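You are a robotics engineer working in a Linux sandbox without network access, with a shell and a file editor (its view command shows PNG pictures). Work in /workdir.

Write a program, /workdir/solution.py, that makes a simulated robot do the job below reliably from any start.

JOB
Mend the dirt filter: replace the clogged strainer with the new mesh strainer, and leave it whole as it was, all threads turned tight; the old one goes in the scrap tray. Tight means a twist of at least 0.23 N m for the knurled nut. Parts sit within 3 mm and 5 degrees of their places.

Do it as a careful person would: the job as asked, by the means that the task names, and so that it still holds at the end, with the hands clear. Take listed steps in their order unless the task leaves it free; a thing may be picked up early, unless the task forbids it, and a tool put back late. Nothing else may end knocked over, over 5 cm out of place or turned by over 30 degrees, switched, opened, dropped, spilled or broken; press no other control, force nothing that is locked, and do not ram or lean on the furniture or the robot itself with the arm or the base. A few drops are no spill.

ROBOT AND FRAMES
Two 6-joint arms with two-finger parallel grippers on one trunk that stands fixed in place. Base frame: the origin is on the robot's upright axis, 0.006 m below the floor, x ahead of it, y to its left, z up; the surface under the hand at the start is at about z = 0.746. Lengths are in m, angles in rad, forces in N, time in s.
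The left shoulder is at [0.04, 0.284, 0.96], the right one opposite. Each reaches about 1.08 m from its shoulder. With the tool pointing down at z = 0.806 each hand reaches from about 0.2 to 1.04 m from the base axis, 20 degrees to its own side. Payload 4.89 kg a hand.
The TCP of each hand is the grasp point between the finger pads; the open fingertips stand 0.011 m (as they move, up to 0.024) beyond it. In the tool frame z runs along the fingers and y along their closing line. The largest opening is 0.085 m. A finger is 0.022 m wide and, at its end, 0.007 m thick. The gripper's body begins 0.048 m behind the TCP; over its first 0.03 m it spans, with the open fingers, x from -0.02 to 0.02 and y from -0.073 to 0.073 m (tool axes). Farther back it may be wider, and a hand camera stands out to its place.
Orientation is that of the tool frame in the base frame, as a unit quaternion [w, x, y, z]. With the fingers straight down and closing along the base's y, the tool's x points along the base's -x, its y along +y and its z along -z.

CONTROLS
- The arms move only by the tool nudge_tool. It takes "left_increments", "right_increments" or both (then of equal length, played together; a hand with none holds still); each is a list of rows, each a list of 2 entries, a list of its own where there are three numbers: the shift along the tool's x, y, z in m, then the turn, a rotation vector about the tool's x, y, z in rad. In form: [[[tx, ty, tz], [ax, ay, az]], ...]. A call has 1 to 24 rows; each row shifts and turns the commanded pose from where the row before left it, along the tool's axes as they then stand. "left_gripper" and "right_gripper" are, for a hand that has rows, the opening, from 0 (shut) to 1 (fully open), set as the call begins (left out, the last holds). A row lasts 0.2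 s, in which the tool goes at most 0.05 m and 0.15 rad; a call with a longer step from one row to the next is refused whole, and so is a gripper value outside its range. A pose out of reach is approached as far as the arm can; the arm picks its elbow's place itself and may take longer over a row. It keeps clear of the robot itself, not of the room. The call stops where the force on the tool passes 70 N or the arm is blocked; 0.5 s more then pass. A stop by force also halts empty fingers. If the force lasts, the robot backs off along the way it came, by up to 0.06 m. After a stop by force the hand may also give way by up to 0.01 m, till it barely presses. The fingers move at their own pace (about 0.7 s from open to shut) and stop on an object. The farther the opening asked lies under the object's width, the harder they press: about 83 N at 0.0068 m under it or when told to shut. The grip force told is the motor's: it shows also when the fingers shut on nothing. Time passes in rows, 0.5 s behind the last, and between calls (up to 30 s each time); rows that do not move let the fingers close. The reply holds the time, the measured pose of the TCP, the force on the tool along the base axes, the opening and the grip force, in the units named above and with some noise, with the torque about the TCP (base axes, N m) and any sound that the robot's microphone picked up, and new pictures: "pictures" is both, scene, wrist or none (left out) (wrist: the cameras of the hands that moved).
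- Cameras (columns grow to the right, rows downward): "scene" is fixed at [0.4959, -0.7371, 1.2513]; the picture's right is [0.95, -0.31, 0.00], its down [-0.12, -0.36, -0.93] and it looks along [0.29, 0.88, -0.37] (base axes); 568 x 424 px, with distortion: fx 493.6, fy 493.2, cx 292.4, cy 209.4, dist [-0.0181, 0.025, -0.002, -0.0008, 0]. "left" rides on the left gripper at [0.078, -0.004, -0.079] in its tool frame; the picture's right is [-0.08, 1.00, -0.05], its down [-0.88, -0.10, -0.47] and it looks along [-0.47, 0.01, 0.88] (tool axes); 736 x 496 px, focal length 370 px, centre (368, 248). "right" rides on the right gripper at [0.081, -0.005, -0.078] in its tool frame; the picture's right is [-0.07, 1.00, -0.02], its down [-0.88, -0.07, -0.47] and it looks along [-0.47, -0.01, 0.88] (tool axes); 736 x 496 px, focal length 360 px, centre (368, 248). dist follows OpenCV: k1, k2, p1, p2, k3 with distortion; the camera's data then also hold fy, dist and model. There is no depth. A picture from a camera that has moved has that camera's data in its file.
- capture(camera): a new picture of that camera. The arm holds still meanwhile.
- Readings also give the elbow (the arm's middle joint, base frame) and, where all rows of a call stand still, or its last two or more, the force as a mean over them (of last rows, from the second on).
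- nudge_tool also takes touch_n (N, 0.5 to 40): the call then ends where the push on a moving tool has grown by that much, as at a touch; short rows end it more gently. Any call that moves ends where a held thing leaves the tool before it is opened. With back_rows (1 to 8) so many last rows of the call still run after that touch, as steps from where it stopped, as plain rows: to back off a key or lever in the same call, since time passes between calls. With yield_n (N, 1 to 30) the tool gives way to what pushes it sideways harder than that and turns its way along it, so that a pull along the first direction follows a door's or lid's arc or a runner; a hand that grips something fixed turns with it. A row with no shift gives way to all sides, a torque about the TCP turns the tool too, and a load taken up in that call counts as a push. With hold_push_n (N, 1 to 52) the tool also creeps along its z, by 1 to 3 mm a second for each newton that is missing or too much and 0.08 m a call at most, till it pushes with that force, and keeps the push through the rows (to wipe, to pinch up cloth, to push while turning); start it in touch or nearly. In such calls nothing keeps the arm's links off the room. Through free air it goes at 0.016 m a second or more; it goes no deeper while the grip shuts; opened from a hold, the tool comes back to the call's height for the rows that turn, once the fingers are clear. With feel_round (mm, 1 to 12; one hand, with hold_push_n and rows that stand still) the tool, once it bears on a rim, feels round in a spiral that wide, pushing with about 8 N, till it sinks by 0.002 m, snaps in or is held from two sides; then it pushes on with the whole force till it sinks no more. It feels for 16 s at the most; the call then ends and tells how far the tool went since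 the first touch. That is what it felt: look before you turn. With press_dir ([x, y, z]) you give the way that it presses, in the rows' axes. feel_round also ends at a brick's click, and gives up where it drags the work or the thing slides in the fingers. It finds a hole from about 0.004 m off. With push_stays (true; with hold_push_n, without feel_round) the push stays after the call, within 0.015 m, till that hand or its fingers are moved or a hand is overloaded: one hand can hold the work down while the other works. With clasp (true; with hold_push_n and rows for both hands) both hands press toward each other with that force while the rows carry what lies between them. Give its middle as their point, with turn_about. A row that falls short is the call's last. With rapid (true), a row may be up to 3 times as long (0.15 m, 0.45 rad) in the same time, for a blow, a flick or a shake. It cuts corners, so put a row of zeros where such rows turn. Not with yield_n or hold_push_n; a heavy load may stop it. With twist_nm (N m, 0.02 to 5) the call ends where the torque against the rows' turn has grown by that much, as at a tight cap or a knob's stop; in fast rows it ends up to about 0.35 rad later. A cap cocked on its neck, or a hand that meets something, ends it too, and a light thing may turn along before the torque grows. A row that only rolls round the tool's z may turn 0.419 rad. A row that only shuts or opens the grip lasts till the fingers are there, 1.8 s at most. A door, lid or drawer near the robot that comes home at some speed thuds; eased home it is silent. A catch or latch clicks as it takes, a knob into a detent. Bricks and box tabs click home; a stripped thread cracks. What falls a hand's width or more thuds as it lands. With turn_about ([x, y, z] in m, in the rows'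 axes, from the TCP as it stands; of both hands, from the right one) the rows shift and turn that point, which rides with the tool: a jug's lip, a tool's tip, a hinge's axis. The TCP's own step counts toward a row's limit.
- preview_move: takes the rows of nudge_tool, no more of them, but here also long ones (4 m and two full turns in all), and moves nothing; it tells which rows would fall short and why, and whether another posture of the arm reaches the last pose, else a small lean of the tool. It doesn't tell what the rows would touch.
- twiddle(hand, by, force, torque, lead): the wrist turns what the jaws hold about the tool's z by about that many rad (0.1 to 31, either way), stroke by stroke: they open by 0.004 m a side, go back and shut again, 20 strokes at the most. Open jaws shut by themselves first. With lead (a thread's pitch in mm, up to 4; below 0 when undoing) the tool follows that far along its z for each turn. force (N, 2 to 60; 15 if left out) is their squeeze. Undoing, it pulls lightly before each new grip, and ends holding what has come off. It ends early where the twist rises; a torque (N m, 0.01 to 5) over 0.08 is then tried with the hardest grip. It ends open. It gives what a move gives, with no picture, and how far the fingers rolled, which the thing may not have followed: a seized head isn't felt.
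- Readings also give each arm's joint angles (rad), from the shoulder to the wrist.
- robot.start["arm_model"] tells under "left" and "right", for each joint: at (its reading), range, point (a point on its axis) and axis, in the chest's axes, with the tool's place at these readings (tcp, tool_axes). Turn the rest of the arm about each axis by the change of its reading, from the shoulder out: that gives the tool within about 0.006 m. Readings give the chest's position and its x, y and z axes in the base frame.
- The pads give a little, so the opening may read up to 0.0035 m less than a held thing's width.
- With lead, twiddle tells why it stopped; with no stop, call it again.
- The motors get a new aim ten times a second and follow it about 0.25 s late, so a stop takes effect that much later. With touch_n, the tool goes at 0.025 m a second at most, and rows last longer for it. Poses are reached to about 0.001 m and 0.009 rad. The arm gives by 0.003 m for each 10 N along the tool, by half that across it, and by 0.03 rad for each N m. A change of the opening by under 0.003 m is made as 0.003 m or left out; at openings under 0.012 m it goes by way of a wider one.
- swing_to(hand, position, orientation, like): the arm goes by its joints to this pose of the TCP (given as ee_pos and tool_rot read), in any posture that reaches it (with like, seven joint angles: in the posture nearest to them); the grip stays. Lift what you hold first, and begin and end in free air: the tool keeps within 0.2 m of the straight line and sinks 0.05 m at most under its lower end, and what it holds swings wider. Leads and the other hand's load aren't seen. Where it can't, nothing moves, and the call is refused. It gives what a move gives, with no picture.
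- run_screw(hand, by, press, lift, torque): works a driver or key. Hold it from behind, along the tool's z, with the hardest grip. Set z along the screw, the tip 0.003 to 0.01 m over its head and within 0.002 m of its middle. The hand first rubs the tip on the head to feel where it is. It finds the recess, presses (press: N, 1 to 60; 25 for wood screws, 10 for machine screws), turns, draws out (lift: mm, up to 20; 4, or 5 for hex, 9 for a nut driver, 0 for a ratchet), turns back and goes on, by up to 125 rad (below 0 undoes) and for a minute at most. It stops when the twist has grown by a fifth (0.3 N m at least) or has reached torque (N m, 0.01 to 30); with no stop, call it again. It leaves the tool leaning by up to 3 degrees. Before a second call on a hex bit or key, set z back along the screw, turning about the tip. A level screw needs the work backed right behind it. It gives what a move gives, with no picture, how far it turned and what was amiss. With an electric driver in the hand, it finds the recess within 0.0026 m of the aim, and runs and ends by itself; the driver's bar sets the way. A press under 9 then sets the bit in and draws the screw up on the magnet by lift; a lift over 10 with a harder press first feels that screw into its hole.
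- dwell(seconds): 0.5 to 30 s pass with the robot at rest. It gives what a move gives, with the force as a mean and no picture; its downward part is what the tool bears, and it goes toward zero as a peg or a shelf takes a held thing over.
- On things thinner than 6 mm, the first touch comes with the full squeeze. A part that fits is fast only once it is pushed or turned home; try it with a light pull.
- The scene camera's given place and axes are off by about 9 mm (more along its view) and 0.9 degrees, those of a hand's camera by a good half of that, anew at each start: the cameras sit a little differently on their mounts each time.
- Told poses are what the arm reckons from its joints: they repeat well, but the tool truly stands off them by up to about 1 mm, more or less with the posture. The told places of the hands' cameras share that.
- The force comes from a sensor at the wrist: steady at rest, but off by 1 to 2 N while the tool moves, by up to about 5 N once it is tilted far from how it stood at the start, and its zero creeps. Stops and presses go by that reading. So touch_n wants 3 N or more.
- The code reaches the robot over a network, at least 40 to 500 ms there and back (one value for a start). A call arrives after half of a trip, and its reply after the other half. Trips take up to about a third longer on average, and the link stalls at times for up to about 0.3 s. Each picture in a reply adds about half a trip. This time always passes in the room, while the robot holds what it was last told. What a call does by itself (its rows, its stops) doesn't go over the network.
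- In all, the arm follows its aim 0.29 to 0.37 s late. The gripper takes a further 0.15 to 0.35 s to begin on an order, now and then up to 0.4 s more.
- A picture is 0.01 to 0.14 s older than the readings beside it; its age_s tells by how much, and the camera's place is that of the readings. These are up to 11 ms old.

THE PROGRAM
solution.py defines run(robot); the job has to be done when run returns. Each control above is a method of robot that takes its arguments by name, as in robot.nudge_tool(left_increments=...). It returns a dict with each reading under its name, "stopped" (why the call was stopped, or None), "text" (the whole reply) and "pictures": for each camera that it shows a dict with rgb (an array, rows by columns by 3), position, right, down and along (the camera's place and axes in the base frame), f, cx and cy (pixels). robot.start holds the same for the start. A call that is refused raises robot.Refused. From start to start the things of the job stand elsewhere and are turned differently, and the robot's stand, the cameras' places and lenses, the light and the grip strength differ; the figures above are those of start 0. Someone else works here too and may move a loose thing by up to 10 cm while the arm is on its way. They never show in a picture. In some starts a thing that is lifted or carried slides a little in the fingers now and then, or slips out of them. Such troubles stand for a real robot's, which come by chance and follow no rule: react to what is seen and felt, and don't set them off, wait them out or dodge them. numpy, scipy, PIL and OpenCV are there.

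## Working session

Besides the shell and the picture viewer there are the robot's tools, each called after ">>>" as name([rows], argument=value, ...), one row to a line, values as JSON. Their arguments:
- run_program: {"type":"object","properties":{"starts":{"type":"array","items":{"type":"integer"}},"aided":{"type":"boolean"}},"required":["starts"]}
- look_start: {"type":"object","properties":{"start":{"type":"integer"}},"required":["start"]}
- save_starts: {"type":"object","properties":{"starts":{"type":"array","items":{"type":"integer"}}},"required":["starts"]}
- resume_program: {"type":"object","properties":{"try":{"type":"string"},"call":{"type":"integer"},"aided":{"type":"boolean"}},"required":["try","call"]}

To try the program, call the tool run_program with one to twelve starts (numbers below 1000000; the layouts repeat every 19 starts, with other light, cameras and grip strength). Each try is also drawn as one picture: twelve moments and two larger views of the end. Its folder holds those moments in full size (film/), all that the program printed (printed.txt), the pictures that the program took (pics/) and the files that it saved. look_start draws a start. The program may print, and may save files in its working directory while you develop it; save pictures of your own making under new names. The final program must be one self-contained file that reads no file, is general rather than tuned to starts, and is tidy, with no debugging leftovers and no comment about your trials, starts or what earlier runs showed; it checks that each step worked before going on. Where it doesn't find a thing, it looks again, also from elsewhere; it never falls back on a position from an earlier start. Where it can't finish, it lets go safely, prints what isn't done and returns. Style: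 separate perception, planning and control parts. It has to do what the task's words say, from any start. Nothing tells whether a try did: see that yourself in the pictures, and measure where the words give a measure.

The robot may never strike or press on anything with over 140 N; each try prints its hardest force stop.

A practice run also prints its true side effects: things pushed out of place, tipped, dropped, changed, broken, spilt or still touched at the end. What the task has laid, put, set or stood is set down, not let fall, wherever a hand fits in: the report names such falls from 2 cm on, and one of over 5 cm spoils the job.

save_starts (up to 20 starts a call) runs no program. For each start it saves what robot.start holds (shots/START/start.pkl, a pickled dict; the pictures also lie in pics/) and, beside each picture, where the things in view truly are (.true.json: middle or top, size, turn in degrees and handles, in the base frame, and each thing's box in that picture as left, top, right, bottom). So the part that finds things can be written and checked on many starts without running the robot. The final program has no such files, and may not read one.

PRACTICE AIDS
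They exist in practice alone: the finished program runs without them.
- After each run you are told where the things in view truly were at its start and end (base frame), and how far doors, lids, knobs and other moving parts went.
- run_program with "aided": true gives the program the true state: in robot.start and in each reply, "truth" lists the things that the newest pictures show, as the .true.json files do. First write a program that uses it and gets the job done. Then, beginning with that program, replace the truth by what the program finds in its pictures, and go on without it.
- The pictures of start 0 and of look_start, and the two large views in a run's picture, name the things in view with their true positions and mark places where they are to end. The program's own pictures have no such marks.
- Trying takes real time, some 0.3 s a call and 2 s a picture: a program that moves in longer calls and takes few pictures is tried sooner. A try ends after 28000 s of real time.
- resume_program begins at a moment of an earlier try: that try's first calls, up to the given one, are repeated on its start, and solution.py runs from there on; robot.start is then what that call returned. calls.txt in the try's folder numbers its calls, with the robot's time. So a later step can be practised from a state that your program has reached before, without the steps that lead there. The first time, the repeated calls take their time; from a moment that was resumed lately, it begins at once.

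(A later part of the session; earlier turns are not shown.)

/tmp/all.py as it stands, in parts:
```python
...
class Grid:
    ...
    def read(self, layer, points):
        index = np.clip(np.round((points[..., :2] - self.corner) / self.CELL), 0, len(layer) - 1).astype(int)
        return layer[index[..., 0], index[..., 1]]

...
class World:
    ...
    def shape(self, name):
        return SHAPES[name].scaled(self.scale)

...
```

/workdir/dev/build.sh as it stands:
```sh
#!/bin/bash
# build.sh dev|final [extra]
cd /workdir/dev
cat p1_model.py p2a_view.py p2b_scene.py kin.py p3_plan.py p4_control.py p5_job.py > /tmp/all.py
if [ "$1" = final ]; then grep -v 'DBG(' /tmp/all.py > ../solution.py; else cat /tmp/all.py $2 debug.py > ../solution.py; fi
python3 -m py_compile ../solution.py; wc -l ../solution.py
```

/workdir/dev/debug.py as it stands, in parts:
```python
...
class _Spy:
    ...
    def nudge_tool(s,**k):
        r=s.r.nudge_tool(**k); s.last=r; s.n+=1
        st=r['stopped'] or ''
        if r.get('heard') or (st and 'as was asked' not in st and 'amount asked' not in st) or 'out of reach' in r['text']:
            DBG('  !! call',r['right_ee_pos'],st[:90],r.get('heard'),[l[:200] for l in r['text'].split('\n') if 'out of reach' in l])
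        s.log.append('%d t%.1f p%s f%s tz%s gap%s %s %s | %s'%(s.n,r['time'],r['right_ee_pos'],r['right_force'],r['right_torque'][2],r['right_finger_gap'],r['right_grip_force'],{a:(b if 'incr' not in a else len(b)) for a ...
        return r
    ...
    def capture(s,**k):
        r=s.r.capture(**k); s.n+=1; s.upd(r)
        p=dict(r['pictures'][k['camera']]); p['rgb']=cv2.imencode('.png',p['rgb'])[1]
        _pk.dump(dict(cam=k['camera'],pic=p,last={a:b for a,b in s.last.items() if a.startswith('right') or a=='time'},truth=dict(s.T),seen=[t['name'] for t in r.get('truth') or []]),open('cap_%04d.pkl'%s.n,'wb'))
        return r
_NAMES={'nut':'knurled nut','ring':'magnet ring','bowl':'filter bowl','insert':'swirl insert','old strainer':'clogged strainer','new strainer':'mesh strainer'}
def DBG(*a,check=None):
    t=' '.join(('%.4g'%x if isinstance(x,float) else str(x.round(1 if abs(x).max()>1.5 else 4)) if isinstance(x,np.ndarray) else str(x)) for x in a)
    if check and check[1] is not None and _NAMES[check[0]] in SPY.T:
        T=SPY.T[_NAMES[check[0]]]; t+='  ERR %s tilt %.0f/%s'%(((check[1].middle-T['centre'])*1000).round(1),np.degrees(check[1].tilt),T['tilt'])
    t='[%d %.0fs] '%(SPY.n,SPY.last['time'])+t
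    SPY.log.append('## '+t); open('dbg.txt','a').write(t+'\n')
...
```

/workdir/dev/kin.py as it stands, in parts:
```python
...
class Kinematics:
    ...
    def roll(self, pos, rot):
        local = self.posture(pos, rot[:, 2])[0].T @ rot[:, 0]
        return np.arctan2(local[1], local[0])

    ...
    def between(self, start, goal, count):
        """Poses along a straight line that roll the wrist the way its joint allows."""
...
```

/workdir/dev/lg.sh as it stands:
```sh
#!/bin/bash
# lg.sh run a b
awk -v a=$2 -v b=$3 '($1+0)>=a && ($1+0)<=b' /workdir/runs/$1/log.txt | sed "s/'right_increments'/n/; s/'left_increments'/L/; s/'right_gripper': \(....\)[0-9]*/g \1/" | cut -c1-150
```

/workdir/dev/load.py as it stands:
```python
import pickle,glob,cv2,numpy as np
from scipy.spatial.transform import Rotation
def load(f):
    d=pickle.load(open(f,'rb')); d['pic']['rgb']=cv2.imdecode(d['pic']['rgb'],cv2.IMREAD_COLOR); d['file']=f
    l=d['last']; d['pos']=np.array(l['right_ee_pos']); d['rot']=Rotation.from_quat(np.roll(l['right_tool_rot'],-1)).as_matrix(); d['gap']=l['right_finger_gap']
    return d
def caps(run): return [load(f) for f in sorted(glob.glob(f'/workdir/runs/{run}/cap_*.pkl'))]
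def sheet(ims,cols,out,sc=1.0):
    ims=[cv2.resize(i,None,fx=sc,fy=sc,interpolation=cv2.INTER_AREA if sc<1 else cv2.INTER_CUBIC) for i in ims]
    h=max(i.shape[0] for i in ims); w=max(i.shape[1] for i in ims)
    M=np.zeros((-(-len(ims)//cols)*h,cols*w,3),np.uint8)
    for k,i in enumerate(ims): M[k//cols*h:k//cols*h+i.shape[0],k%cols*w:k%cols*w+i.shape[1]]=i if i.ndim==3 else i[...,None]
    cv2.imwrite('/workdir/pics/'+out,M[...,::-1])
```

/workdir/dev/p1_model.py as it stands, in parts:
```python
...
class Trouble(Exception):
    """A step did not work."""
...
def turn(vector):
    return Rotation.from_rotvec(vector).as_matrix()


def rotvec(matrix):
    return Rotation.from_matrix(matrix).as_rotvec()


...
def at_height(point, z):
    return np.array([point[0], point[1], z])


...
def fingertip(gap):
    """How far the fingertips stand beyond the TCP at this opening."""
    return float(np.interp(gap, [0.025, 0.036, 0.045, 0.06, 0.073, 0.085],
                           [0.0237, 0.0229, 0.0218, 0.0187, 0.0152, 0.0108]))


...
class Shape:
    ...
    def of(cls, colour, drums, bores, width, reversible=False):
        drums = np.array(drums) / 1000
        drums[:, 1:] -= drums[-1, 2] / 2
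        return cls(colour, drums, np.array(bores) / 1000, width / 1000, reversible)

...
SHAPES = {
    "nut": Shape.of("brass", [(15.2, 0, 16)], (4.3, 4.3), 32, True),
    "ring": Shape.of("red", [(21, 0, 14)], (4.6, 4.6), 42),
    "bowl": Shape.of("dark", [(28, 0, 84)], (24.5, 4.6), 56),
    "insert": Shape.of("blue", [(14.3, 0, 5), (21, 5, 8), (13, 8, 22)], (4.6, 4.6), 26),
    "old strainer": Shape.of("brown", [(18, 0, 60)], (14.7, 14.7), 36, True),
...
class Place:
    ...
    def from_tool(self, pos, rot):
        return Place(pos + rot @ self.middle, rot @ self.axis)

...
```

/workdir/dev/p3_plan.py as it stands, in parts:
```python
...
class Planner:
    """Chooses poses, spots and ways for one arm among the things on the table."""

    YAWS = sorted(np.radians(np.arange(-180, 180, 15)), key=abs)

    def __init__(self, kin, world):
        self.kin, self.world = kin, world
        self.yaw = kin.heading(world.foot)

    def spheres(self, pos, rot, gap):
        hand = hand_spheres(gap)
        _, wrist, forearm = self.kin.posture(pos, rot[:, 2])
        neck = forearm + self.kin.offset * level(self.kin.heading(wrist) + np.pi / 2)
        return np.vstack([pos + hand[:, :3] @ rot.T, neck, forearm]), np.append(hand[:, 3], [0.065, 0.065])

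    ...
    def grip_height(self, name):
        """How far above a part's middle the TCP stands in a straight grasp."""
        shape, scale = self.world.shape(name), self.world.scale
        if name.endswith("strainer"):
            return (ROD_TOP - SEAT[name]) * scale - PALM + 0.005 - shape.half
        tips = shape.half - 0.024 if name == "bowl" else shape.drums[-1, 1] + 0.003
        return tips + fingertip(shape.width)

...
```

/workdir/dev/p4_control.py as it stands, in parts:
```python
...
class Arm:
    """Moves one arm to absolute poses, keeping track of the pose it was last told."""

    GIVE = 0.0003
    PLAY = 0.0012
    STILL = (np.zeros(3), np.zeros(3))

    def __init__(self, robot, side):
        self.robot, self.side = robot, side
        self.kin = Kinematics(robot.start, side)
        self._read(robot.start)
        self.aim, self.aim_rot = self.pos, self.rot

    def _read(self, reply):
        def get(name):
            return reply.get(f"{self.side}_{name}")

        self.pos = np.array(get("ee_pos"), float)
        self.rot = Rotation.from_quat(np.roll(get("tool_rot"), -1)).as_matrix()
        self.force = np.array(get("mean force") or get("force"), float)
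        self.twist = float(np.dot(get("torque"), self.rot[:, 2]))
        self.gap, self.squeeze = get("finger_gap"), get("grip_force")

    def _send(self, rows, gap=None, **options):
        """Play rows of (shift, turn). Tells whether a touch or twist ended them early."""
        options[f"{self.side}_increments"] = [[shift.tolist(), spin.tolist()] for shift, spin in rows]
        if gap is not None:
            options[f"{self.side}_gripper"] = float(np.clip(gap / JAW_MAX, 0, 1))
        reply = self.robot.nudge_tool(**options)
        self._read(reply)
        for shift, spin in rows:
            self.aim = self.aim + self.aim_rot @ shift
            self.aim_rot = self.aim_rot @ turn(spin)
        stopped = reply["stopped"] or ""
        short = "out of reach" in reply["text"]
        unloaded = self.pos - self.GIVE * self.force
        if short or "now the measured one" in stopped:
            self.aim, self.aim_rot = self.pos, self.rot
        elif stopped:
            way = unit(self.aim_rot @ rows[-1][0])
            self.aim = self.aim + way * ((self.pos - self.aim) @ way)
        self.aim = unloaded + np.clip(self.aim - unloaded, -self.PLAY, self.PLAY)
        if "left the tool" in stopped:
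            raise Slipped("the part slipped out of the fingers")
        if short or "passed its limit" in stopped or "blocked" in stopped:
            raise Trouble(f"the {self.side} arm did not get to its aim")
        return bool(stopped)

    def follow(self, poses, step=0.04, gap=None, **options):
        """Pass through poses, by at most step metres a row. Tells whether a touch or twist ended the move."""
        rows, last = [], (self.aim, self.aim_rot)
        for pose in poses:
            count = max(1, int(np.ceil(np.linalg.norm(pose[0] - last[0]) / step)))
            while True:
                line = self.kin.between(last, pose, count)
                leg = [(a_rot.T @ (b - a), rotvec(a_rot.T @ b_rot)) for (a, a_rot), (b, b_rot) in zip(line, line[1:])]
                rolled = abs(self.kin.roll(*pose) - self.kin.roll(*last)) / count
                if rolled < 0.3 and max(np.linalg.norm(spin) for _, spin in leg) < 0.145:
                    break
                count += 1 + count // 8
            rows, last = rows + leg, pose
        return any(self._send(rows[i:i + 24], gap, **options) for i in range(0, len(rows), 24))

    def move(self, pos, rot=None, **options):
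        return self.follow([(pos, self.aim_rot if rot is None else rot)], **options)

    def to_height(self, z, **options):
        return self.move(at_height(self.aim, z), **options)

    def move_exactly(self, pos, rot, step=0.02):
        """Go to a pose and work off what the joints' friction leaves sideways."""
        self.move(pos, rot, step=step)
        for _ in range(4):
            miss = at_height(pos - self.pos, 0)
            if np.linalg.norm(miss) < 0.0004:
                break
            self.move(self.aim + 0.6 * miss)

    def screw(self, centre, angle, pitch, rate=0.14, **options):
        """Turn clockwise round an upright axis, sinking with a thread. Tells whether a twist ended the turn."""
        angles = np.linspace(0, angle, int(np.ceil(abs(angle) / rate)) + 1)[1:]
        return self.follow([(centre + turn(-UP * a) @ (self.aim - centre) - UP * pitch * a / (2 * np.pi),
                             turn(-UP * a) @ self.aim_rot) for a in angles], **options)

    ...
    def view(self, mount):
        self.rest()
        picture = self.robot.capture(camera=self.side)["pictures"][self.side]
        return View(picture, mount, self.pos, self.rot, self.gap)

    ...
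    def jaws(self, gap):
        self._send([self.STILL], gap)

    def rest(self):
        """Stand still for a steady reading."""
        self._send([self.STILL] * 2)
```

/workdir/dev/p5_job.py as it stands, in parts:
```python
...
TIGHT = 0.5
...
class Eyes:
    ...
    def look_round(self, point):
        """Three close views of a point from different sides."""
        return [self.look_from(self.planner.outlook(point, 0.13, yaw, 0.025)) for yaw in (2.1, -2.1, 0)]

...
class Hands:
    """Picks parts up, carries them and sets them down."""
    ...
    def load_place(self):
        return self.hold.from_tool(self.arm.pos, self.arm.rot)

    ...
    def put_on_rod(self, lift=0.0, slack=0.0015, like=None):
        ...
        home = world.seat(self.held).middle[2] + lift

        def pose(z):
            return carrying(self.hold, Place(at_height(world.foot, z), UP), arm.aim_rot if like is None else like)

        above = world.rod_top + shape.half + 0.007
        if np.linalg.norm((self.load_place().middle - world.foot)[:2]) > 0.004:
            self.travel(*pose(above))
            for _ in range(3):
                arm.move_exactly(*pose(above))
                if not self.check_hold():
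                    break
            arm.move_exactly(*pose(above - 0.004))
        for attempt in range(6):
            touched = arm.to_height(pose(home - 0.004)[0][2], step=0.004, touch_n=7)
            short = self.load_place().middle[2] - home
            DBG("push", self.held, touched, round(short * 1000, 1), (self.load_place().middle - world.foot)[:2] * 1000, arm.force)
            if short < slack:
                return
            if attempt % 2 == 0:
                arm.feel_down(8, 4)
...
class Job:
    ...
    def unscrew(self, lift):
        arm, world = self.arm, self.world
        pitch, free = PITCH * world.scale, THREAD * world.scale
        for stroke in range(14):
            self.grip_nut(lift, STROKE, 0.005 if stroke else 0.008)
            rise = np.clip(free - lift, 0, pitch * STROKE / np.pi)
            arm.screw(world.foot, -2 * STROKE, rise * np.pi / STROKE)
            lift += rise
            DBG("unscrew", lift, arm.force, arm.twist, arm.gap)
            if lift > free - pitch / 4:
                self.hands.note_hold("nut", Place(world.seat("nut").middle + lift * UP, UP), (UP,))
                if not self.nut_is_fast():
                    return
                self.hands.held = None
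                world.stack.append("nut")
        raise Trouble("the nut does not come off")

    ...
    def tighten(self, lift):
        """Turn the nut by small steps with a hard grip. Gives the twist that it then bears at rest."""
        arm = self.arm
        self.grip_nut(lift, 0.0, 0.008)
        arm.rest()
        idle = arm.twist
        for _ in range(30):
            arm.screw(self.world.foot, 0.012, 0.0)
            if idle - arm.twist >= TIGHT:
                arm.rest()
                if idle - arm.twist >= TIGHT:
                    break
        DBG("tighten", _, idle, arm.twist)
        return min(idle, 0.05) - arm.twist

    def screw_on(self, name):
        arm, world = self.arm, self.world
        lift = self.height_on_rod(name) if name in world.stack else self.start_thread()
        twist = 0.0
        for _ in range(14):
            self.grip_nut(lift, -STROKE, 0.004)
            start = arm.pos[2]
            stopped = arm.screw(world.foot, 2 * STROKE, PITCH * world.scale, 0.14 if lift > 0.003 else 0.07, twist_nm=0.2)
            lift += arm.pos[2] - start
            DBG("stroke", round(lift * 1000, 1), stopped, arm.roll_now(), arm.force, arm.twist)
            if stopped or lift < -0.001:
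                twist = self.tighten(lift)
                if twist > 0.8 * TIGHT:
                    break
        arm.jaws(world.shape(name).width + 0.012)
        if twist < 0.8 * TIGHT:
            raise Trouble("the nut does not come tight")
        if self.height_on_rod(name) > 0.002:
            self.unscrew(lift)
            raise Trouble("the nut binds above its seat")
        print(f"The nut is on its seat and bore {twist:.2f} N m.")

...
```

View /workdir/pics/a.png

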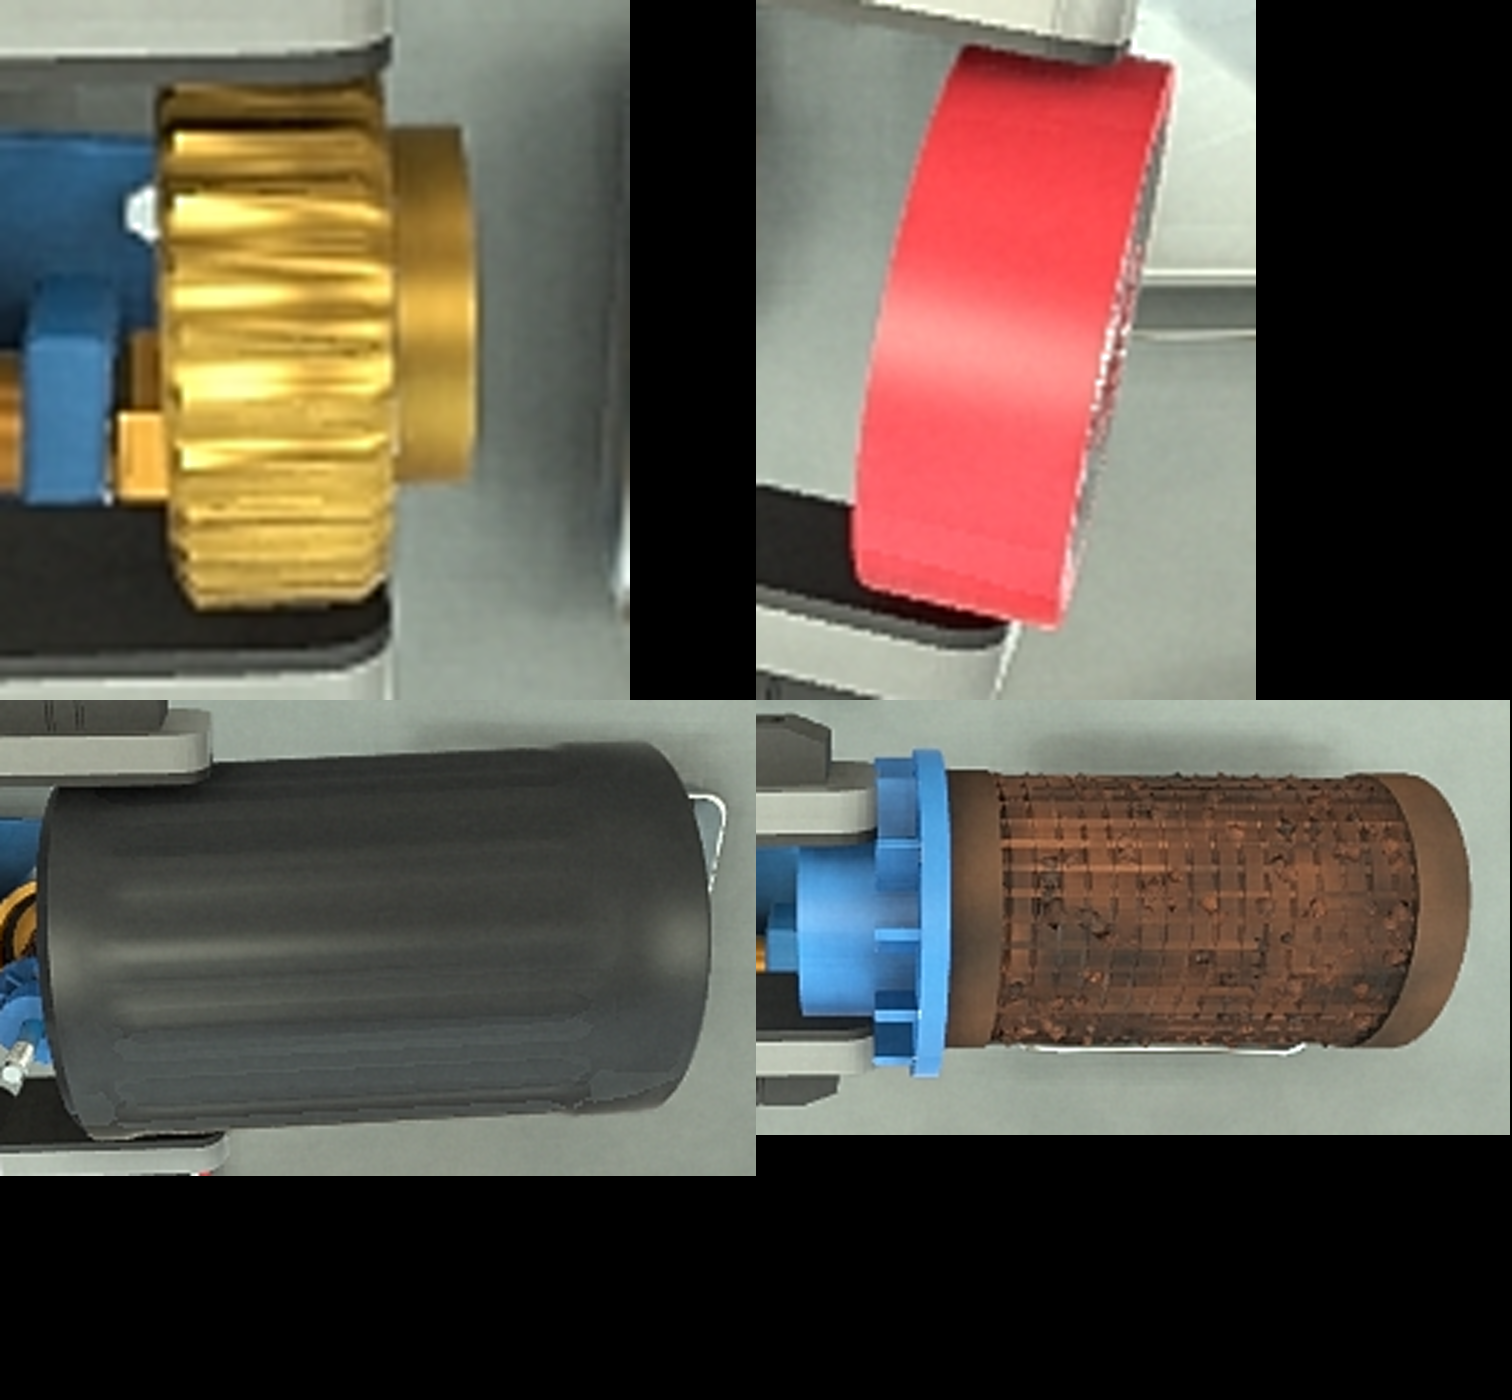

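```bash
cd /workdir/dev && python3 - <<'E'
s=open('p1_model.py').read()
s=s.replace('''Shape.of("brass", [(15.2, 0, 16)], (4.3, 4.3), 32, True)''','''Shape.of("brass", [(10.5, 0, 4), (15.4, 4, 15), (14.7, 15, 16)], (4.3, 4.3), 32)''')
s=s.replace('''[(21, 0, 14)], (4.6, 4.6), 42)''','''[(21, 0, 14)], (4.6, 4.6), 42, True)''')
s=s.replace('''(13, 8, 22)], (4.6, 4.6), 26)''','''(12, 8, 22)], (4.6, 4.6), 24)''')
open('p1_model.py','w').write(s)
s=open('p3_plan.py').read()
s=s.replace('''        tips = shape.half - 0.024 if name == "bowl" else shape.drums[-1, 1] + 0.003
        return tips + fingertip(shape.width)''','''        return shape.half - self.GRIP_DEPTH[name] * scale + fingertip(shape.width)''')
s=s.replace('''key=abs)

    def __init__(self, kin''','''key=abs)
    GRIP_DEPTH = {"nut": 0.0125, "ring": 0.011, "bowl": 0.024, "insert": 0.0105}

    def __init__(self, kin''')
open('p3_plan.py','w').write(s)
s=open('p4_control.py').read()
s=s.replace('''    GIVE = 0.0003
    PLAY = 0.0012
''','''    GIVE, PLAY = 0.0003, 0.0012
    TURN_GIVE, TURN_PLAY = 0.03, 0.008
''')
s=s.replace('''        self.twist = float(np.dot(get("torque"), self.rot[:, 2]))
''','''        self.torque = np.array(get("torque"), float)
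''')
s=s.replace('''        unloaded = self.pos - self.GIVE * self.force
''','')
s=s.replace('''        self.aim = unloaded + np.clip(self.aim - unloaded, -self.PLAY, self.PLAY)
''','''        DBG(quiet=" off %s %s" % (((self.aim - self.pos) * 1000).round(1), (rotvec(self.aim_rot @ self.rot.T) * 1000).round()))
        self._bound_aim()
''')
s=s.replace('''    def follow(self''','''    def _bound_aim(self):
        """Keep the reckoned aim within the joints' play of where the hand would be without load."""
        pos, rot = self.pos - self.GIVE * self.force, turn(-self.TURN_GIVE * self.torque) @ self.rot
        self.aim = pos + np.clip(self.aim - pos, -self.PLAY, self.PLAY)
        self.aim_rot = turn(np.clip(rotvec(self.aim_rot @ rot.T), -self.TURN_PLAY, self.TURN_PLAY)) @ rot

    def follow(self''')
old=s[s.index('        rows, last = [], (self.aim'):s.index('    def move(self')]
new='''        way = [(self.aim, self.aim_rot)]
        for pose in poses:
            way += self.kin.steps(way[-1], pose, step)[1:]
        for first in range(1, len(way), 24):
            part = [(self.aim, self.aim_rot)] + way[first:first + 24]
            rows = [(a_rot.T @ (b - a), rotvec(a_rot.T @ b_rot)) for (a, a_rot), (b, b_rot) in zip(part, part[1:])]
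            if self._send(rows, gap, **options):
                return True
        return False

'''
s=s.replace(old,new).replace('rate=0.14','rate=0.125')
s=s.replace('''        for _ in range(4):
            miss = at_height(pos - self.pos, 0)
            if np.linalg.norm(miss) < 0.0004:
                break
            self.move(self.aim + 0.6 * miss)''','''        for _ in range(3):
            miss = at_height(pos - self.pos, 0)
            if np.linalg.norm(miss) < 0.0005:
                break
            self.move(self.aim + 0.6 * miss)''')
open('p4_control.py','w').write(s)
s=open('kin.py').read()
s+='''
    def steps(self, start, goal, step):
        """Such poses, at most step metres apart and turning by no more than a row may."""
        count = max(1, int(np.ceil(np.linalg.norm(goal[0] - start[0]) / step)),
                    int(abs(self.roll(*goal) - self.roll(*start)) / 0.2))
        while count < 300:
            poses = self.between(start, goal, count)
            if max(np.linalg.norm(rotvec(a[1].T @ b[1])) for a, b in zip(poses, poses[1:])) < 0.13:
                return poses
            count += 1 + count // 8
        raise Trouble("the wrist cannot turn that way")
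'''
open('kin.py','w').write(s)
s=open('p5_job.py').read()
s=s.replace('''        idle = arm.twist
        for _ in range(30):
            arm.screw(self.world.foot, 0.012, 0.0)
            if idle - arm.twist >= TIGHT:
                arm.rest()
                if idle - arm.twist >= TIGHT:
                    break
        DBG("tighten", _, idle, arm.twist)
        return min(idle, 0.05) - arm.twist''','''        idle = max(arm.torque[2], -0.05)
        for _ in range(30):
            arm.screw(self.world.foot, 0.012, 0.0)
            if arm.torque[2] - idle >= TIGHT:
                arm.rest()
                if arm.torque[2] - idle >= TIGHT:
                    break
        DBG("tighten", _, idle, arm.torque)
        return arm.torque[2] - idle''').replace('arm.twist','arm.torque[2]').replace('0.14 if lift > 0.003','0.125 if lift > 0.003')
open('p5_job.py','w').write(s)
s=open('debug.py').read()
s=s.replace('''def DBG(*a,check=None):
''','''def DBG(*a,check=None,quiet=None):
    if quiet: SPY.log[-1]=SPY.log[-1].replace(' | ',quiet+' | '); return
''').replace("""r['time'],r['right_ee_pos'],r['right_force']""","""r['time'],r['right_ee_pos'],r['right_force']""")
open('debug.py','w').write(s)
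E
sed -i 's/cut -c1-150/cut -c1-170/' lg.sh
cat > x_show.py <<'E'

FAIRLY_SURE, CERTAIN = 0.12, 0.4
_park = Hands.set_down
def _show(self, pose):
    self.arm.view(self.eyes.mount)
    _park(self,pose)
    self.eyes.look_round(self.hold.from_tool(*pose).middle)
Hands.set_down=_show
def _ch(self):
    self.arm.view(self.eyes.mount); DBG('inhand',check=(self.held,self.load_place())); return False
Hands.check_hold=_ch
E
./build.sh dev x_show.py
```

```text
1829 ../solution.py
```

>>> run_program(starts=[21,22], aided=true)

```text
start 21: the program ran to its end; ended at 850 s after 534 calls; force stops 0; side effects: none; picture: runs/018_start21/film.png
truly, at the start (base frame, m): mesh strainer middle [0.515, -0.237, 0.782], turned -13.0 degrees; filter bowl middle [0.633, -0.093, 0.841], turned -95.0 degrees; magnet ring middle [0.633, -0.093, 0.893], turned -95.0 degrees; knurled nut middle [0.633, -0.093, 0.909], turned -95.0 degrees; scrap tray top [0.628, 0.135, 0.754], turned -92.0 degrees
truly, at the end (base frame, m): mesh strainer middle [0.633, -0.092, 0.828], turned -13.0 degrees; filter bowl middle [0.632, -0.093, 0.841], turned -93.0 degrees; magnet ring middle [0.762, -0.102, 0.757], turned -79.0 degrees; knurled nut middle [0.508, -0.092, 0.758], turned -12.0 degrees; clogged strainer middle [0.628, 0.135, 0.786], turned -94.0 degrees; scrap tray top [0.628, 0.135, 0.754], turned -92.0 degrees
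the part slipped out of the fingers
the bowl is not down on its seat
the bowl is not down on its seat
the bowl is not down on its seat
the bowl is not down on its seat
the bowl is not down on its seat
the bowl is not down on its seat
the bowl is not down on its seat
the bowl is not down on its seat
Stopped: it went wrong too often. Not done: fit the bowl; fit the ring; screw the nut on tight.

start 22: the program ran to its end; ended at 455 s after 252 calls; force stops 0; side effects: none; picture: runs/018_start22/film.png
truly, at the start (base frame, m): mesh strainer middle [0.503, -0.126, 0.764], turned -178.0 degrees; filter bowl middle [0.661, -0.082, 0.817], turned -94.0 degrees; magnet ring middle [0.661, -0.082, 0.864], turned -94.0 degrees; knurled nut middle [0.661, -0.082, 0.88], turned -98.0 degrees; scrap tray top [0.675, 0.118, 0.739], turned -93.0 degrees; scrap tray middle [0.675, 0.118, 0.751], turned -93.0 degrees
truly, at the end (base frame, m): mesh strainer middle [0.503, -0.126, 0.764], turned -178.0 degrees; swirl insert middle [0.661, -0.082, 0.84], turned -83.0 degrees; filter bowl middle [0.697, -0.24, 0.775], turned -84.0 degrees; magnet ring middle [0.543, -0.037, 0.742], turned -87.0 degrees; knurled nut middle [0.782, -0.082, 0.743], turned 65.0 degrees; clogged strainer middle [0.661, -0.082, 0.806], turned -86.0 degrees; scrap tray top [0.675, 0.118, 0.739], turned -93.0 degrees
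the bowl found nothing to rest on
the bowl found nothing to rest on
the bowl found nothing to rest on
the bowl found nothing to rest on
the bowl found nothing to rest on
the bowl found nothing to rest on
the bowl found nothing to rest on
the bowl found nothing to rest on
Stopped: it went wrong too often. Not done: take the bowl off; take the insert off; put the clogged strainer in the scrap tray; fit the new strainer; fit the insert; fit the bowl; fit the ring; screw the nut on tight.
```

```bash
cd /workdir/runs/; grep -v unscrew 018_start21/dbg.txt | head -66| cut -c1-170; echo; grep -v unscrew 018_start22/dbg.txt | head -24 | cut -c1-170
```

```text
[31 48s] calib [ 0.6324 -0.093   0.9181] 0.1878 [-7.2  1.4 -4.7 -7.9  6.5  8.9]
[34 55s] calib [ 0.6324 -0.093   0.9184] 0.1772 [np.float64(-0.007108), np.float64(0.001705), np.float64(-0.004558), np.float64(-0.006835), np.float64(0.005613), np.float
[34 55s] scale 1.066
[43 67s] search new strainer Place(middle=array([ 0.5159, -0.2371,  0.7819]), axis=array([0., 0., 1.])) 0.5649511
[53 94s] closer new strainer Place(middle=array([ 0.5149, -0.2376,  0.7816]), axis=array([0.0045, 0.0054, 1.    ])) 0.52592677  ERR [-0.1 -0.6 -0.4] tilt 0/0
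[56 109s] table 0.751 0.7499 1.059 Block(foot=array([0.6274, 0.1345, 0.751 ]), heading=np.float64(1.5707963267948966), half=array([0.0725, 0.055 ]), height=0.03, rounding
[63 118s] on rod nut 0.4286 0.75  ERR [-0.6  0.   1.4] tilt 0/0
[102 219s] hold nut [-0.2  0.2 19.5] 0.86 seen [-0.7583 -0.1414  0.794 ] 0.03024 0.0331 50.7  ERR [-0.6  0.   0.8] tilt 0/0
[111 241s] hold nut [-0.5  0.3 19.4] 0.66 seen [-1.0474 -0.3894  1.1122] 0.03797 0.0337 59.3  ERR [-0.6  0.   0.9] tilt 0/0
[118 251s] inhand  ERR [-0.7  0.4  1.1] tilt 0/0
[120 255s] set down nut True [ 0.4  1.6 -0.5] [ 0.5077 -0.0913  0.759 ]
[140 287s] on rod ring 0.2722 0.29597297  ERR [-0.6  0.   1.3] tilt 0/0
[146 295s] hold ring [ 0.3 -0.8 18.2] 0.37 seen [-1.3  0.7  1.8] 0.001234 0.0439 52.3  ERR [-0.6 -0.6  1.3] tilt 0/0
[152 303s] inhand  ERR [-0.  -0.9  1.7] tilt 0/0
[154 307s] set down ring True [ 0.3551  0.4481 -0.0395] [ 0.7627 -0.1025  0.7584]
[174 342s] on rod bowl -2.967 0.7877779  ERR [-0.6  0.  -1.7] tilt 0/0
[183 354s] hold bowl [-1.2  0.3 38.7] 0.61 seen [-0.6344 -0.126   0.6162] 0.002561 0.0592 53  ERR [ 0.3  0.3 -1.7] tilt 0/0
[184 357s]   !! call [0.6323, -0.0932, 0.9903] stopped in row 10 (right hand): the held thing left the tool; the commanded pose is now th None []
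[188 363s] on rod bowl -3.613 0.77975965  ERR [ 0.4  1.  -2.3] tilt 0/0
[194 371s] on rod bowl -3.728 0.78222865  ERR [ 0.4  1.  -2.4] tilt 0/0
[200 380s] hold bowl [-0.8 -0.1 38. ] 0.67 seen [-0.19    0.0193 -0.0252] 0.006852 0.0592 53.3  ERR [ 0.9  0.2 -2.4] tilt 0/0
[206 390s] inhand  ERR [ 1.4  0.6 -2.9] tilt 0/0
[208 394s] set down bowl True [-0.   0.4 -3.6] [ 0.6724 -0.2625  0.792 ]
[228 430s] on rod insert 0.05208 0.68832386  ERR [-0.6  0.   0.8] tilt 0/0
[237 440s] hold insert [-0.  -0.2 24.2] 0.65 seen [ 0.3544 -0.0834 -1.0892] 0.0912 0.0256 53.5  ERR [0.5 0.2 0.8] tilt 0/0
[243 450s] inhand  ERR [-0.1 -0.7  1.5] tilt 0/0
[245 453s] set down insert True [0.2437 0.3725 0.0317] [0.5076 0.0074 0.7627]
[265 488s] on rod old strainer -0.5434 0.87495124  ERR [-0.6  0.   1. ] tilt 0/0
[271 496s] hold old strainer [-0.1 -0.2 41.9] 0.35 seen [-0.2697 -0.0668 -0.0662] 0.02949 0.0376 43.9  ERR [-0.8 -0.1  1. ] tilt 0/0
[277 506s] inhand  ERR [-0.7 -0.2  1.1] tilt 0/0
[279 510s] set down old strainer True [0.1909 0.3462 0.1587] [0.6275 0.1349 0.787 ]
[305 552s] in tray 0.95238096 -0.05536  ERR [-0.3  0.   0.8] tilt 0/0
[311 561s] approach new strainer 0.49695638  ERR [-0.5 -0.4  0.8] tilt 0/0
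[314 564s] approach new strainer 0.31911483  ERR [-0.5 -0.4  0.8] tilt 0/0
[317 568s] approach new strainer 0.44206426  ERR [-1.1 -1.   0.8] tilt 0/0
[324 575s] hold new strainer [-0.4 -0.4 41.9] 0.74 seen [-0.7386  0.0545  0.0219] 0.02885 0.038 57.7  ERR [-0.5 -0.8  0.8] tilt 0/0
[329 583s] inhand  ERR [-1.3 -0.7  0.8] tilt 0/0
[335 595s] push new strainer True 0.1 [ 0.0438 -0.0518] [ 0.3 -0.3  0.9]
[341 602s] on rod new strainer 1.211 0.55827963  ERR [-0.6 -1.   2.8] tilt 0/0
[347 611s] approach insert 0.63503647  ERR [-0.2 -0.3  1.7] tilt 0/0
[350 616s] approach insert 0.6041984  ERR [-0.2 -0.6  1.7] tilt 0/0
[353 620s] approach insert 0.6273432  ERR [-0.1 -0.6  1.7] tilt 0/0
[358 625s] hold insert [ 0.6 -0.4 23.9] 0.66 seen [-0.4779 -0.0214 -0.3455] 0.07399 0.0252 58.8  ERR [-0.2 -0.1  1.7] tilt 0/0
[366 636s] inhand  ERR [-0.3 -0.2  1.2] tilt 0/0
[368 641s] push insert True -0.2 [-0.1141 -0.801 ] [ 0.7 -0.4  0.9]
[374 648s] on rod insert 0.6412 0.69703364  ERR [-0.6  0.   1.4] tilt 0/0
[380 658s] approach bowl 0.49365833  ERR [ 0.1 -0.1  1.6] tilt 0/0
[383 660s] approach bowl 0.52610373  ERR [-0.  -0.3  1.6] tilt 0/0
[386 664s] approach bowl 0.57728577  ERR [2.  0.7 1.6] tilt 0/0
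[394 673s] hold bowl [-0.5  0.1 37.7] 0.52 seen [ 0.3507 -0.1812 -0.3383] 0.01195 0.0592 53.5  ERR [2.2 0.5 1.6] tilt 0/0
[399 681s] inhand  ERR [1.7 0.6 1.5] tilt 0/0
[404 691s] push bowl True 30.3 [ 0.5204 -0.1486] [ 2.1  0.7 -0.9]
[405 697s]   !! call [0.6334, -0.0925, 0.88] stopped in row 3 (right hand): it sank and bears again, or is held from two sides; the com None []
[406 698s] push bowl True -0 [1.3949 0.6633] [ 1.  -0.7  0.9]
[412 705s] on rod bowl -4.097 0.8188143  ERR [ 0.4  0.  -2.8] tilt 0/0
[415 707s] on rod bowl -4.01 0.8512143  ERR [ 0.4  0.  -2.7] tilt 0/0
[423 718s] hold bowl [-1.2 -0.2 37.9] 0.57 seen [-0.159   0.0254 -0.4762] 0.01183 0.0592 53.2  ERR [ 1.1  0.2 -2.7] tilt 0/0
[424 719s] push bowl False -4 [0.7142 0.1344] [ 0.57 -0.4  -0.07]
[430 726s] on rod bowl -4.03 0.82678944  ERR [ 0.4  0.  -2.7] tilt 0/0
[433 728s] on rod bowl -3.976 0.8097774  ERR [ 0.4  0.  -2.7] tilt 0/0
[439 736s] hold bowl [-0.7 -0.  38.8] 0.63 seen [-0.1383 -0.0151 -0.1507] 0.009233 0.0592 52.9  ERR [ 0.9  0.2 -2.7] tilt 0/0
[440 738s] push bowl False -4 [0.6875 0.1536] [ 0.9 -0.8 -0.1]
[446 745s] on rod bowl -3.964 0.8022712  ERR [ 0.4  0.  -2.7] tilt 0/0
[449 747s] on rod bowl -3.849 0.82035685  ERR [ 0.4  0.  -2.6] tilt 0/0
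[455 756s] hold bowl [-0.3 -0.1 38.7] 0.61 seen [-0.2128  0.0119 -0.2588] 0.01088 0.0592 52.7  ERR [ 0.9  0.  -2.6] tilt 0/0
[456 757s] push bowl False -3.8 [ 0.5568 -0.036 ] [ 1.2 -0.6 -0.2]

[31 51s] calib [ 0.6613 -0.0824  0.8874] 0.2496 [  1.4  -7.3  -7.    7.  -15.1   8.2]
[34 59s] calib [ 0.6614 -0.0824  0.8879] 0.2481 [np.float64(0.000914), np.float64(-0.006264), np.float64(-0.006559), np.float64(0.010897), np.float64(-0.012902), np.float
[34 59s] scale 0.9665
[43 71s] search new strainer Place(middle=array([ 0.5031, -0.126 ,  0.7642]), axis=array([0., 0., 1.])) 0.7145852
[54 100s] closer new strainer Place(middle=array([ 0.5031, -0.1263,  0.7634]), axis=array([-0.0037,  0.0073,  1.    ])) 0.78573245  ERR [ 0.1 -0.3 -0.6] tilt 0/0
[57 117s] table 0.7355 0.7352 0.9646 Block(foot=array([0.6739, 0.1176, 0.7355]), heading=np.float64(0.0), half=array([0.0575, 0.075 ]), height=0.03, rounding=0.0) Block(f
[64 128s] on rod nut 0.01214 0.8769231  ERR [ 0.4 -0.4  0.2] tilt 0/0
[99 224s] hold nut [-0.3 -0.  19.5] 0.83 seen [-2.7  0.2  2.5] 0.0473 0.0297 22.3  ERR [ 0.4 -0.4  0.5] tilt 0/0
[108 247s] hold nut [-0. -0. 20.] 0.84 seen [-2.6  0.   2.4] 0.03404 0.0304 25.5  ERR [ 0.4 -0.4  0.2] tilt 0/0
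[115 258s] inhand  ERR [ 0.4 -0.2  0.4] tilt 0/0
[117 262s] set down nut True [ 0.7     0.4    -0.2091] [ 0.7821 -0.082   0.743 ]
[137 297s] on rod ring -1.512 0.49367267  ERR [ 0.4 -0.4  0.2] tilt 0/0
[145 306s] hold ring [-0.1  0.3 17.6] 0.67 seen [-0.275   0.0289  0.3301] -0.004252 0.0396 25.3  ERR [ 0.3 -0.1  0.3] tilt 0/0
[151 315s] inhand  ERR [-0.8  0.4  1.6] tilt 0/13
[153 318s] set down ring True [1.2 0.8 5. ] [ 0.5425 -0.0366  0.7472]
[173 354s] on rod bowl -0.9594 0.15061565  ERR [  7.4  -2.4 -25.4] tilt 0/20
[182 365s] hold bowl [-1.  -0.9 38.3] 0.37 seen [-0.2445  0.1184  0.0564] -0.01058 0.0528 23.4  ERR [  8.3   2.  -25.4] tilt 0/20
[188 376s] inhand  ERR [  8.2   1.6 -25.7] tilt 0/20
[190 380s] set down bowl False [ 0.1  0.2 -7.6] [ 0.6915 -0.2423  0.768 ]
[196 385s] inhand  ERR [  8.2   1.7 -25.7] tilt 0/20
[198 389s] set down bowl False [-0.   0.5 -7.1] [ 0.6914 -0.242   0.7685]
[204 394s] inhand  ERR [  9.2   1.2 -25. ] tilt 0/20
[206 398s] set down bowl False [-0.  -0.4 -7.8] [ 0.6914 -0.2429  0.7678]
[212 404s] inhand  ERR [  8.3   1.2 -25.2] tilt 0/20
```

```bash
cd /workdir/dev; ./lg.sh 018_start22 138 153; echo; ./lg.sh 018_start21 141 152;  ./lg.sh 018_start21 180 185; ./lg.sh 018_start21 236 242; python3 - <<'E'
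from load import *
C=[d for d in caps('018_start22') if 140<int(d['file'][-8:-4])<185]
print([d['file'][-8:-4] for d in C])
for d in C[:3]: print({k:(t['centre'],t['tilt']) for k,t in d['truth'].items() if k in d['seen']})
sheet([d['pic']['rgb'] for d in C[:3]+C[-3:]],3,'a.png',0.7)
E
```

```text
138 t298.8 p[0.662, -0.0815, 0.8882] f[0.0, -0.3, 0.3] tz0.01 gap0.0583 0.0 {n: 2, g 0.68} off [-0.6 -0.9  0.6] [-4. -1. -2.] | 
139 t300.0 p[0.6619, -0.0817, 0.8818] f[0.3, 0.5, 0.2] tz0.0 gap0.0583 0.0 {'touch_n': 6, n: 2} off [-0.5 -0.7  1.1] [-4. -1. -2.] | 
140 t301.1 p[0.662, -0.0817, 0.882] f[0.1, 0.3, 0.3] tz0.0 gap0.0583 0.1 {n: 1} off [-0.6 -0.7  0.9] [-4. -1. -2.] | 
141 t302.1 p[0.662, -0.0817, 0.882] f[0.2, 0.1, 0.3] tz-0.01 gap0.0583 0.1 {n: 1} off [-1.  -1.1  0.9] [-4. -1. -2.] | 
142 t303.2 p[0.6613, -0.0826, 0.8819] f[0.1, 0.0, 0.6] tz0.0 gap0.0583 0.1 {n: 1} off [-0.7 -0.7  1. ] [-4. -1. -2.] | 
143 t305.2 p[0.6613, -0.0825, 0.8819] f[-0.1, -0.2, 0.5] tz-0.01 gap0.0396 25.9 {n: 1, g 0.41} off [-0.7 -0.8  1. ] [-4. -1. -2.] | 
144 t306.5 p[0.6613, -0.0825, 0.8819] f[-0.2, 0.0, 0.5] tz-0.01 gap0.0396 25.3 {n: 2} off [-0.7 -0.8  1. ] [-4. -1. -2.] | 
146 t308.6 p[0.6614, -0.0823, 0.9133] f[0.5, -0.4, -2.4] tz-0.01 gap0.0396 25.5 {n: 3} off [-0.8 -1.   0.4] [-4. -1. -2.] | 
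147 t310.0 p[0.6615, -0.0822, 0.9131] f[0.3, 0.2, -2.0] tz-0.02 gap0.0396 26.5 {n: 2} off [-0.9 -1.1  0.6] [-4. -1. -2.] | 
149 t313.9 p[0.542, -0.0369, 0.7701] f[0.5, -0.4, -1.1] tz-0.01 gap0.0392 22.1 {n: 13} off [-0.7 -0.9  0.7] [ 0. -0.  7.] | 
150 t315.1 p[0.5422, -0.037, 0.7702] f[1.0, -0.7, -1.0] tz-0.01 gap0.0392 22.1 {n: 2} off [-0.9 -0.8  0.6] [ 0. -0.  7.] | 
152 t316.6 p[0.5422, -0.0369, 0.7667] f[0.3, -0.4, -0.9] tz0.01 gap0.0392 22.8 {n: 1} off [-0.9 -0.9  1.1] [ 0. -0.  7.] | 
153 t318.0 p[0.5425, -0.037, 0.7648] f[0.1, -0.1, -0.4] tz-0.01 gap0.0387 22.1 {'touch_n': 4, n: 9} off [-1.2 -0.8  0. ] [ 0. -0.  7.] | stopped in row 3 (right hand): th

141 t289.4 p[0.6328, -0.0927, 0.9198] f[0.3, -0.4, 0.0] tz-0.01 gap0.0625 0.1 {n: 2, g 0.73} off [-0.4 -0.3 -0.3] [ 1. -4.  3.] | 
142 t290.6 p[0.6326, -0.0927, 0.9125] f[0.1, 0.3, 0.7] tz-0.01 gap0.0625 0.0 {'touch_n': 6, n: 2} off [-0.2 -0.3 -0.6] [ 1. -4.  3.] | 
143 t291.6 p[0.6325, -0.0927, 0.9124] f[0.1, 0.2, 0.9] tz-0.01 gap0.0625 0.2 {n: 1} off [-0.1 -0.3 -0.5] [ 1. -4.  3.] | 
144 t294.1 p[0.6325, -0.0927, 0.9125] f[0.5, 0.2, 0.9] tz-0.01 gap0.0439 52.5 {n: 1, g 0.46} off [-0.1 -0.3 -0.6] [ 1. -4.  3.] | 
145 t295.3 p[0.6325, -0.0927, 0.9125] f[0.3, 0.2, 0.7] tz0.01 gap0.0439 52.3 {n: 2} off [-0.1 -0.3 -0.6] [ 1. -4.  3.] | 
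147 t297.1 p[0.6326, -0.093, 0.9479] f[-0.2, -0.1, -1.2] tz-0.01 gap0.0439 52.7 {n: 3} off [-0.2  0.  -0.8] [-2. -2.  3.] | 
148 t298.5 p[0.6325, -0.093, 0.9477] f[-0.3, -0.2, -1.1] tz-0.02 gap0.0439 52.6 {n: 2} off [-0.1  0.  -0.6] [ 1. -4.  3.] | 
150 t301.9 p[0.762, -0.1022, 0.8387] f[0.2, -0.3, -0.7] tz-0.01 gap0.0439 52.9 {n: 12} off [ 0.2  0.2 -0.2] [ 2. -2.  2.] | 
151 t303.1 p[0.7619, -0.102, 0.8389] f[0.1, 0.3, -0.8] tz-0.02 gap0.0439 53.0 {n: 2} off [ 0.3 -0.  -0.4] [ 2. -2.  2.] | 
180 t350.1 p[0.6326, -0.0924, 0.8777] f[-0.2, -0.1, 0.3] tz0.0 gap0.0772 0.0 {n: 1} off [-0.2 -1.1 -0.5] [2. 0. 5.] | 
181 t352.4 p[0.6322, -0.0934, 0.878] f[-0.7, 0.5, 2.5] tz-0.04 gap0.0592 53.9 {n: 1, g 0.64} off [ 0.2 -0.1 -0.8] [0. 0. 5.] | 
182 t353.6 p[0.6322, -0.0934, 0.878] f[-0.4, -0.1, 2.5] tz-0.02 gap0.0592 53.0 {n: 2} off [ 0.2 -0.1 -0.8] [ 0. -0.  5.] | 
184 t356.6 p[0.6323, -0.0932, 0.9903] f[0.0, 0.3, 0.2] tz-0.04 gap0.0544 0.1 {n: 11} off [0. 0. 0.] [0. 0. 0.] | stopped in row 10 (right hand): the held thing left the t
236 t440.3 p[0.6324, -0.0926, 0.892] f[0.2, -0.2, 0.6] tz0.0 gap0.0256 53.5 {n: 2} off [-0.1 -0.5  0. ] [0. 0. 3.] | 
238 t442.8 p[0.6319, -0.0926, 0.9572] f[0.5, 0.0, -0.4] tz-0.01 gap0.0256 53.2 {n: 6} off [ 0.4 -0.5  0.1] [0. 0. 3.] | 
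239 t444.1 p[0.632, -0.0926, 0.9572] f[0.8, -0.2, -0.7] tz-0.02 gap0.0256 53.1 {n: 2} off [ 0.3 -0.5  0.1] [0. 0. 3.] | 
241 t448.4 p[0.5077, 0.0077, 0.7977] f[0.8, -0.6, -0.3] tz-0.02 gap0.0256 53.3 {n: 16} off [-0.4 -0.5  0.2] [-0.  0.  3.] | 
242 t449.6 p[0.5078, 0.0075, 0.7977] f[0.6, -1.0, -0.2] tz-0.02 gap0.0256 52.9 {n: 2} off [-0.5 -0.3  0.2] [0. 0. 3.] | 
['0145', '0148', '0151', '0160', '0164', '0167', '0170', '0173', '0182']
{'mesh strainer': ([0.503, -0.126, 0.764], 0), 'filter bowl': ([0.661, -0.082, 0.817], 0), 'magnet ring': ([0.661, -0.082, 0.864], 0), 'knurled nut': ([0.782, -0.082, 0.743], 0), 'scrap tray': ([0.675, 0.118, 0.751], 0), 'leaflet': ([0.952, -0.211, 0.865], 0)}
{'mesh strainer': ([0.503, -0.126, 0.764], 0), 'filter bowl': ([0.661, -0.082, 0.848], 0), 'magnet ring': ([0.661, -0.082, 0.895], 0), 'knurled nut': ([0.782, -0.082, 0.743], 0), 'scrap tray': ([0.675, 0.118, 0.751], 0), 'leaflet': ([0.952, -0.211, 0.865], 0)}
{'mesh strainer': ([0.503, -0.126, 0.764], 0), 'filter bowl': ([0.654, -0.08, 0.842], 20), 'magnet ring': ([0.543, -0.037, 0.751], 13), 'knurled nut': ([0.782, -0.082, 0.743], 0), 'scrap tray': ([0.675, 0.118, 0.751], 0), 'leaflet': ([0.952, -0.211, 0.865], 0)}
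```

View /workdir/pics/a.png

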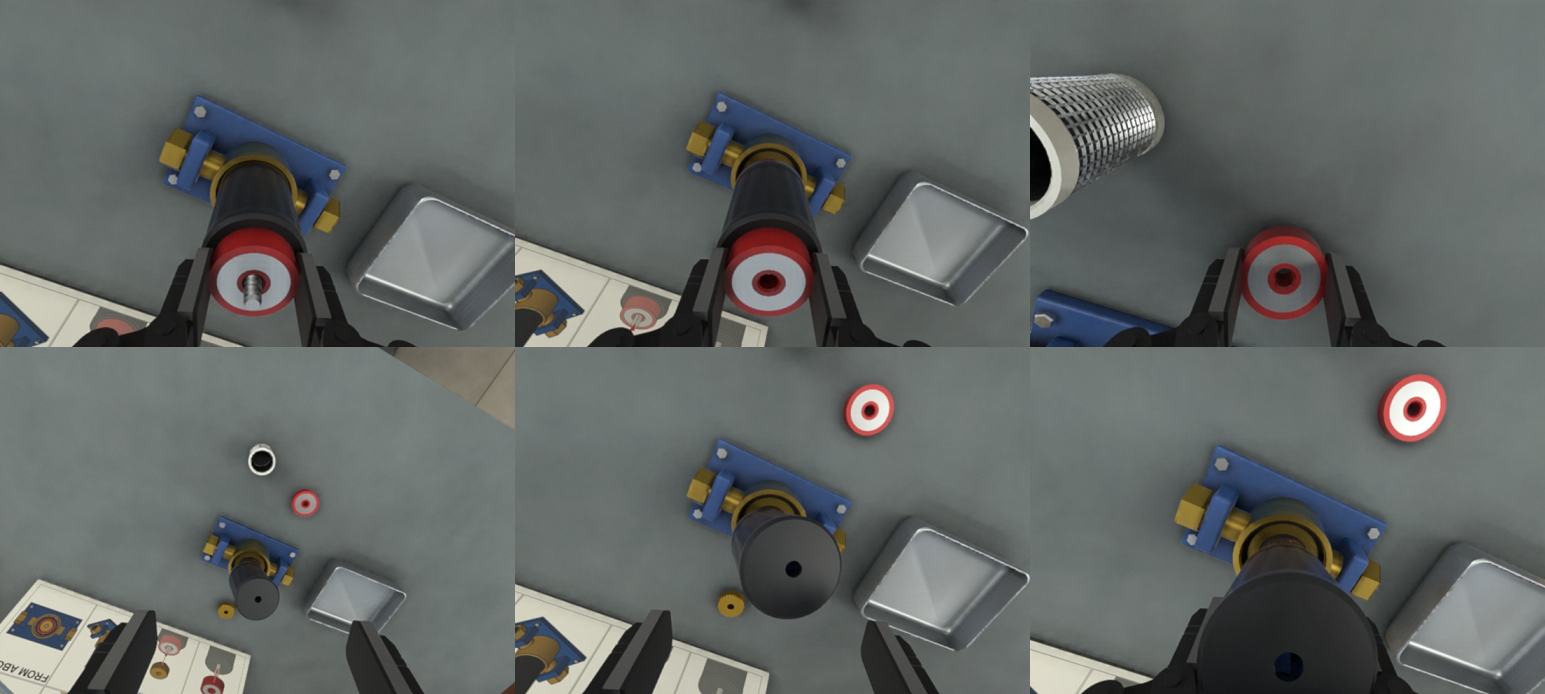

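```bash
cd /workdir/dev; grep -n "^14[0-6]" ../runs/018_start22/calls.txt | cut -c1-150; cat > x_e.py <<'E'

def st(tag,arm,names=('magnet ring','filter bowl')):
    SPY.capture(camera='right')
    print(tag,arm.pos,arm.force,arm.torque[2],arm.gap,arm.squeeze,[(SPY.T[n]['centre'],SPY.T[n]['yaw'],SPY.T[n]['tilt']) for n in names if n in SPY.T])
def run(robot):
    arm=Arm(robot,'right'); z=arm.pos[2]
    arm.jaws(0.0355); arm.rest(); st('grip',arm)
    for k in range(8):
        arm.to_height(arm.aim[2]+0.0006); arm.rest(); print(arm.pos[2],arm.force,SPY.last.get('heard'))
    arm.to_height(z+0.012); st('up',arm)
    arm.screw(arm.pos,0.5,0); st('twist',arm)
    arm.to_height(z-0.003); arm.rest(); st('down',arm)
    arm.screw(arm.pos,-0.5,0); st('twist',arm)
    arm.to_height(z+0.012); st('up',arm)
E
./build.sh dev x_e.py
```

```text
140:140 301.1 s nudge_tool
141:141 302.1 s nudge_tool
142:142 303.2 s nudge_tool
143:143 305.2 s nudge_tool
144:144 306.5 s nudge_tool
145:145 306.8 s capture
146:146 308.6 s nudge_tool
1832 ../solution.py
```

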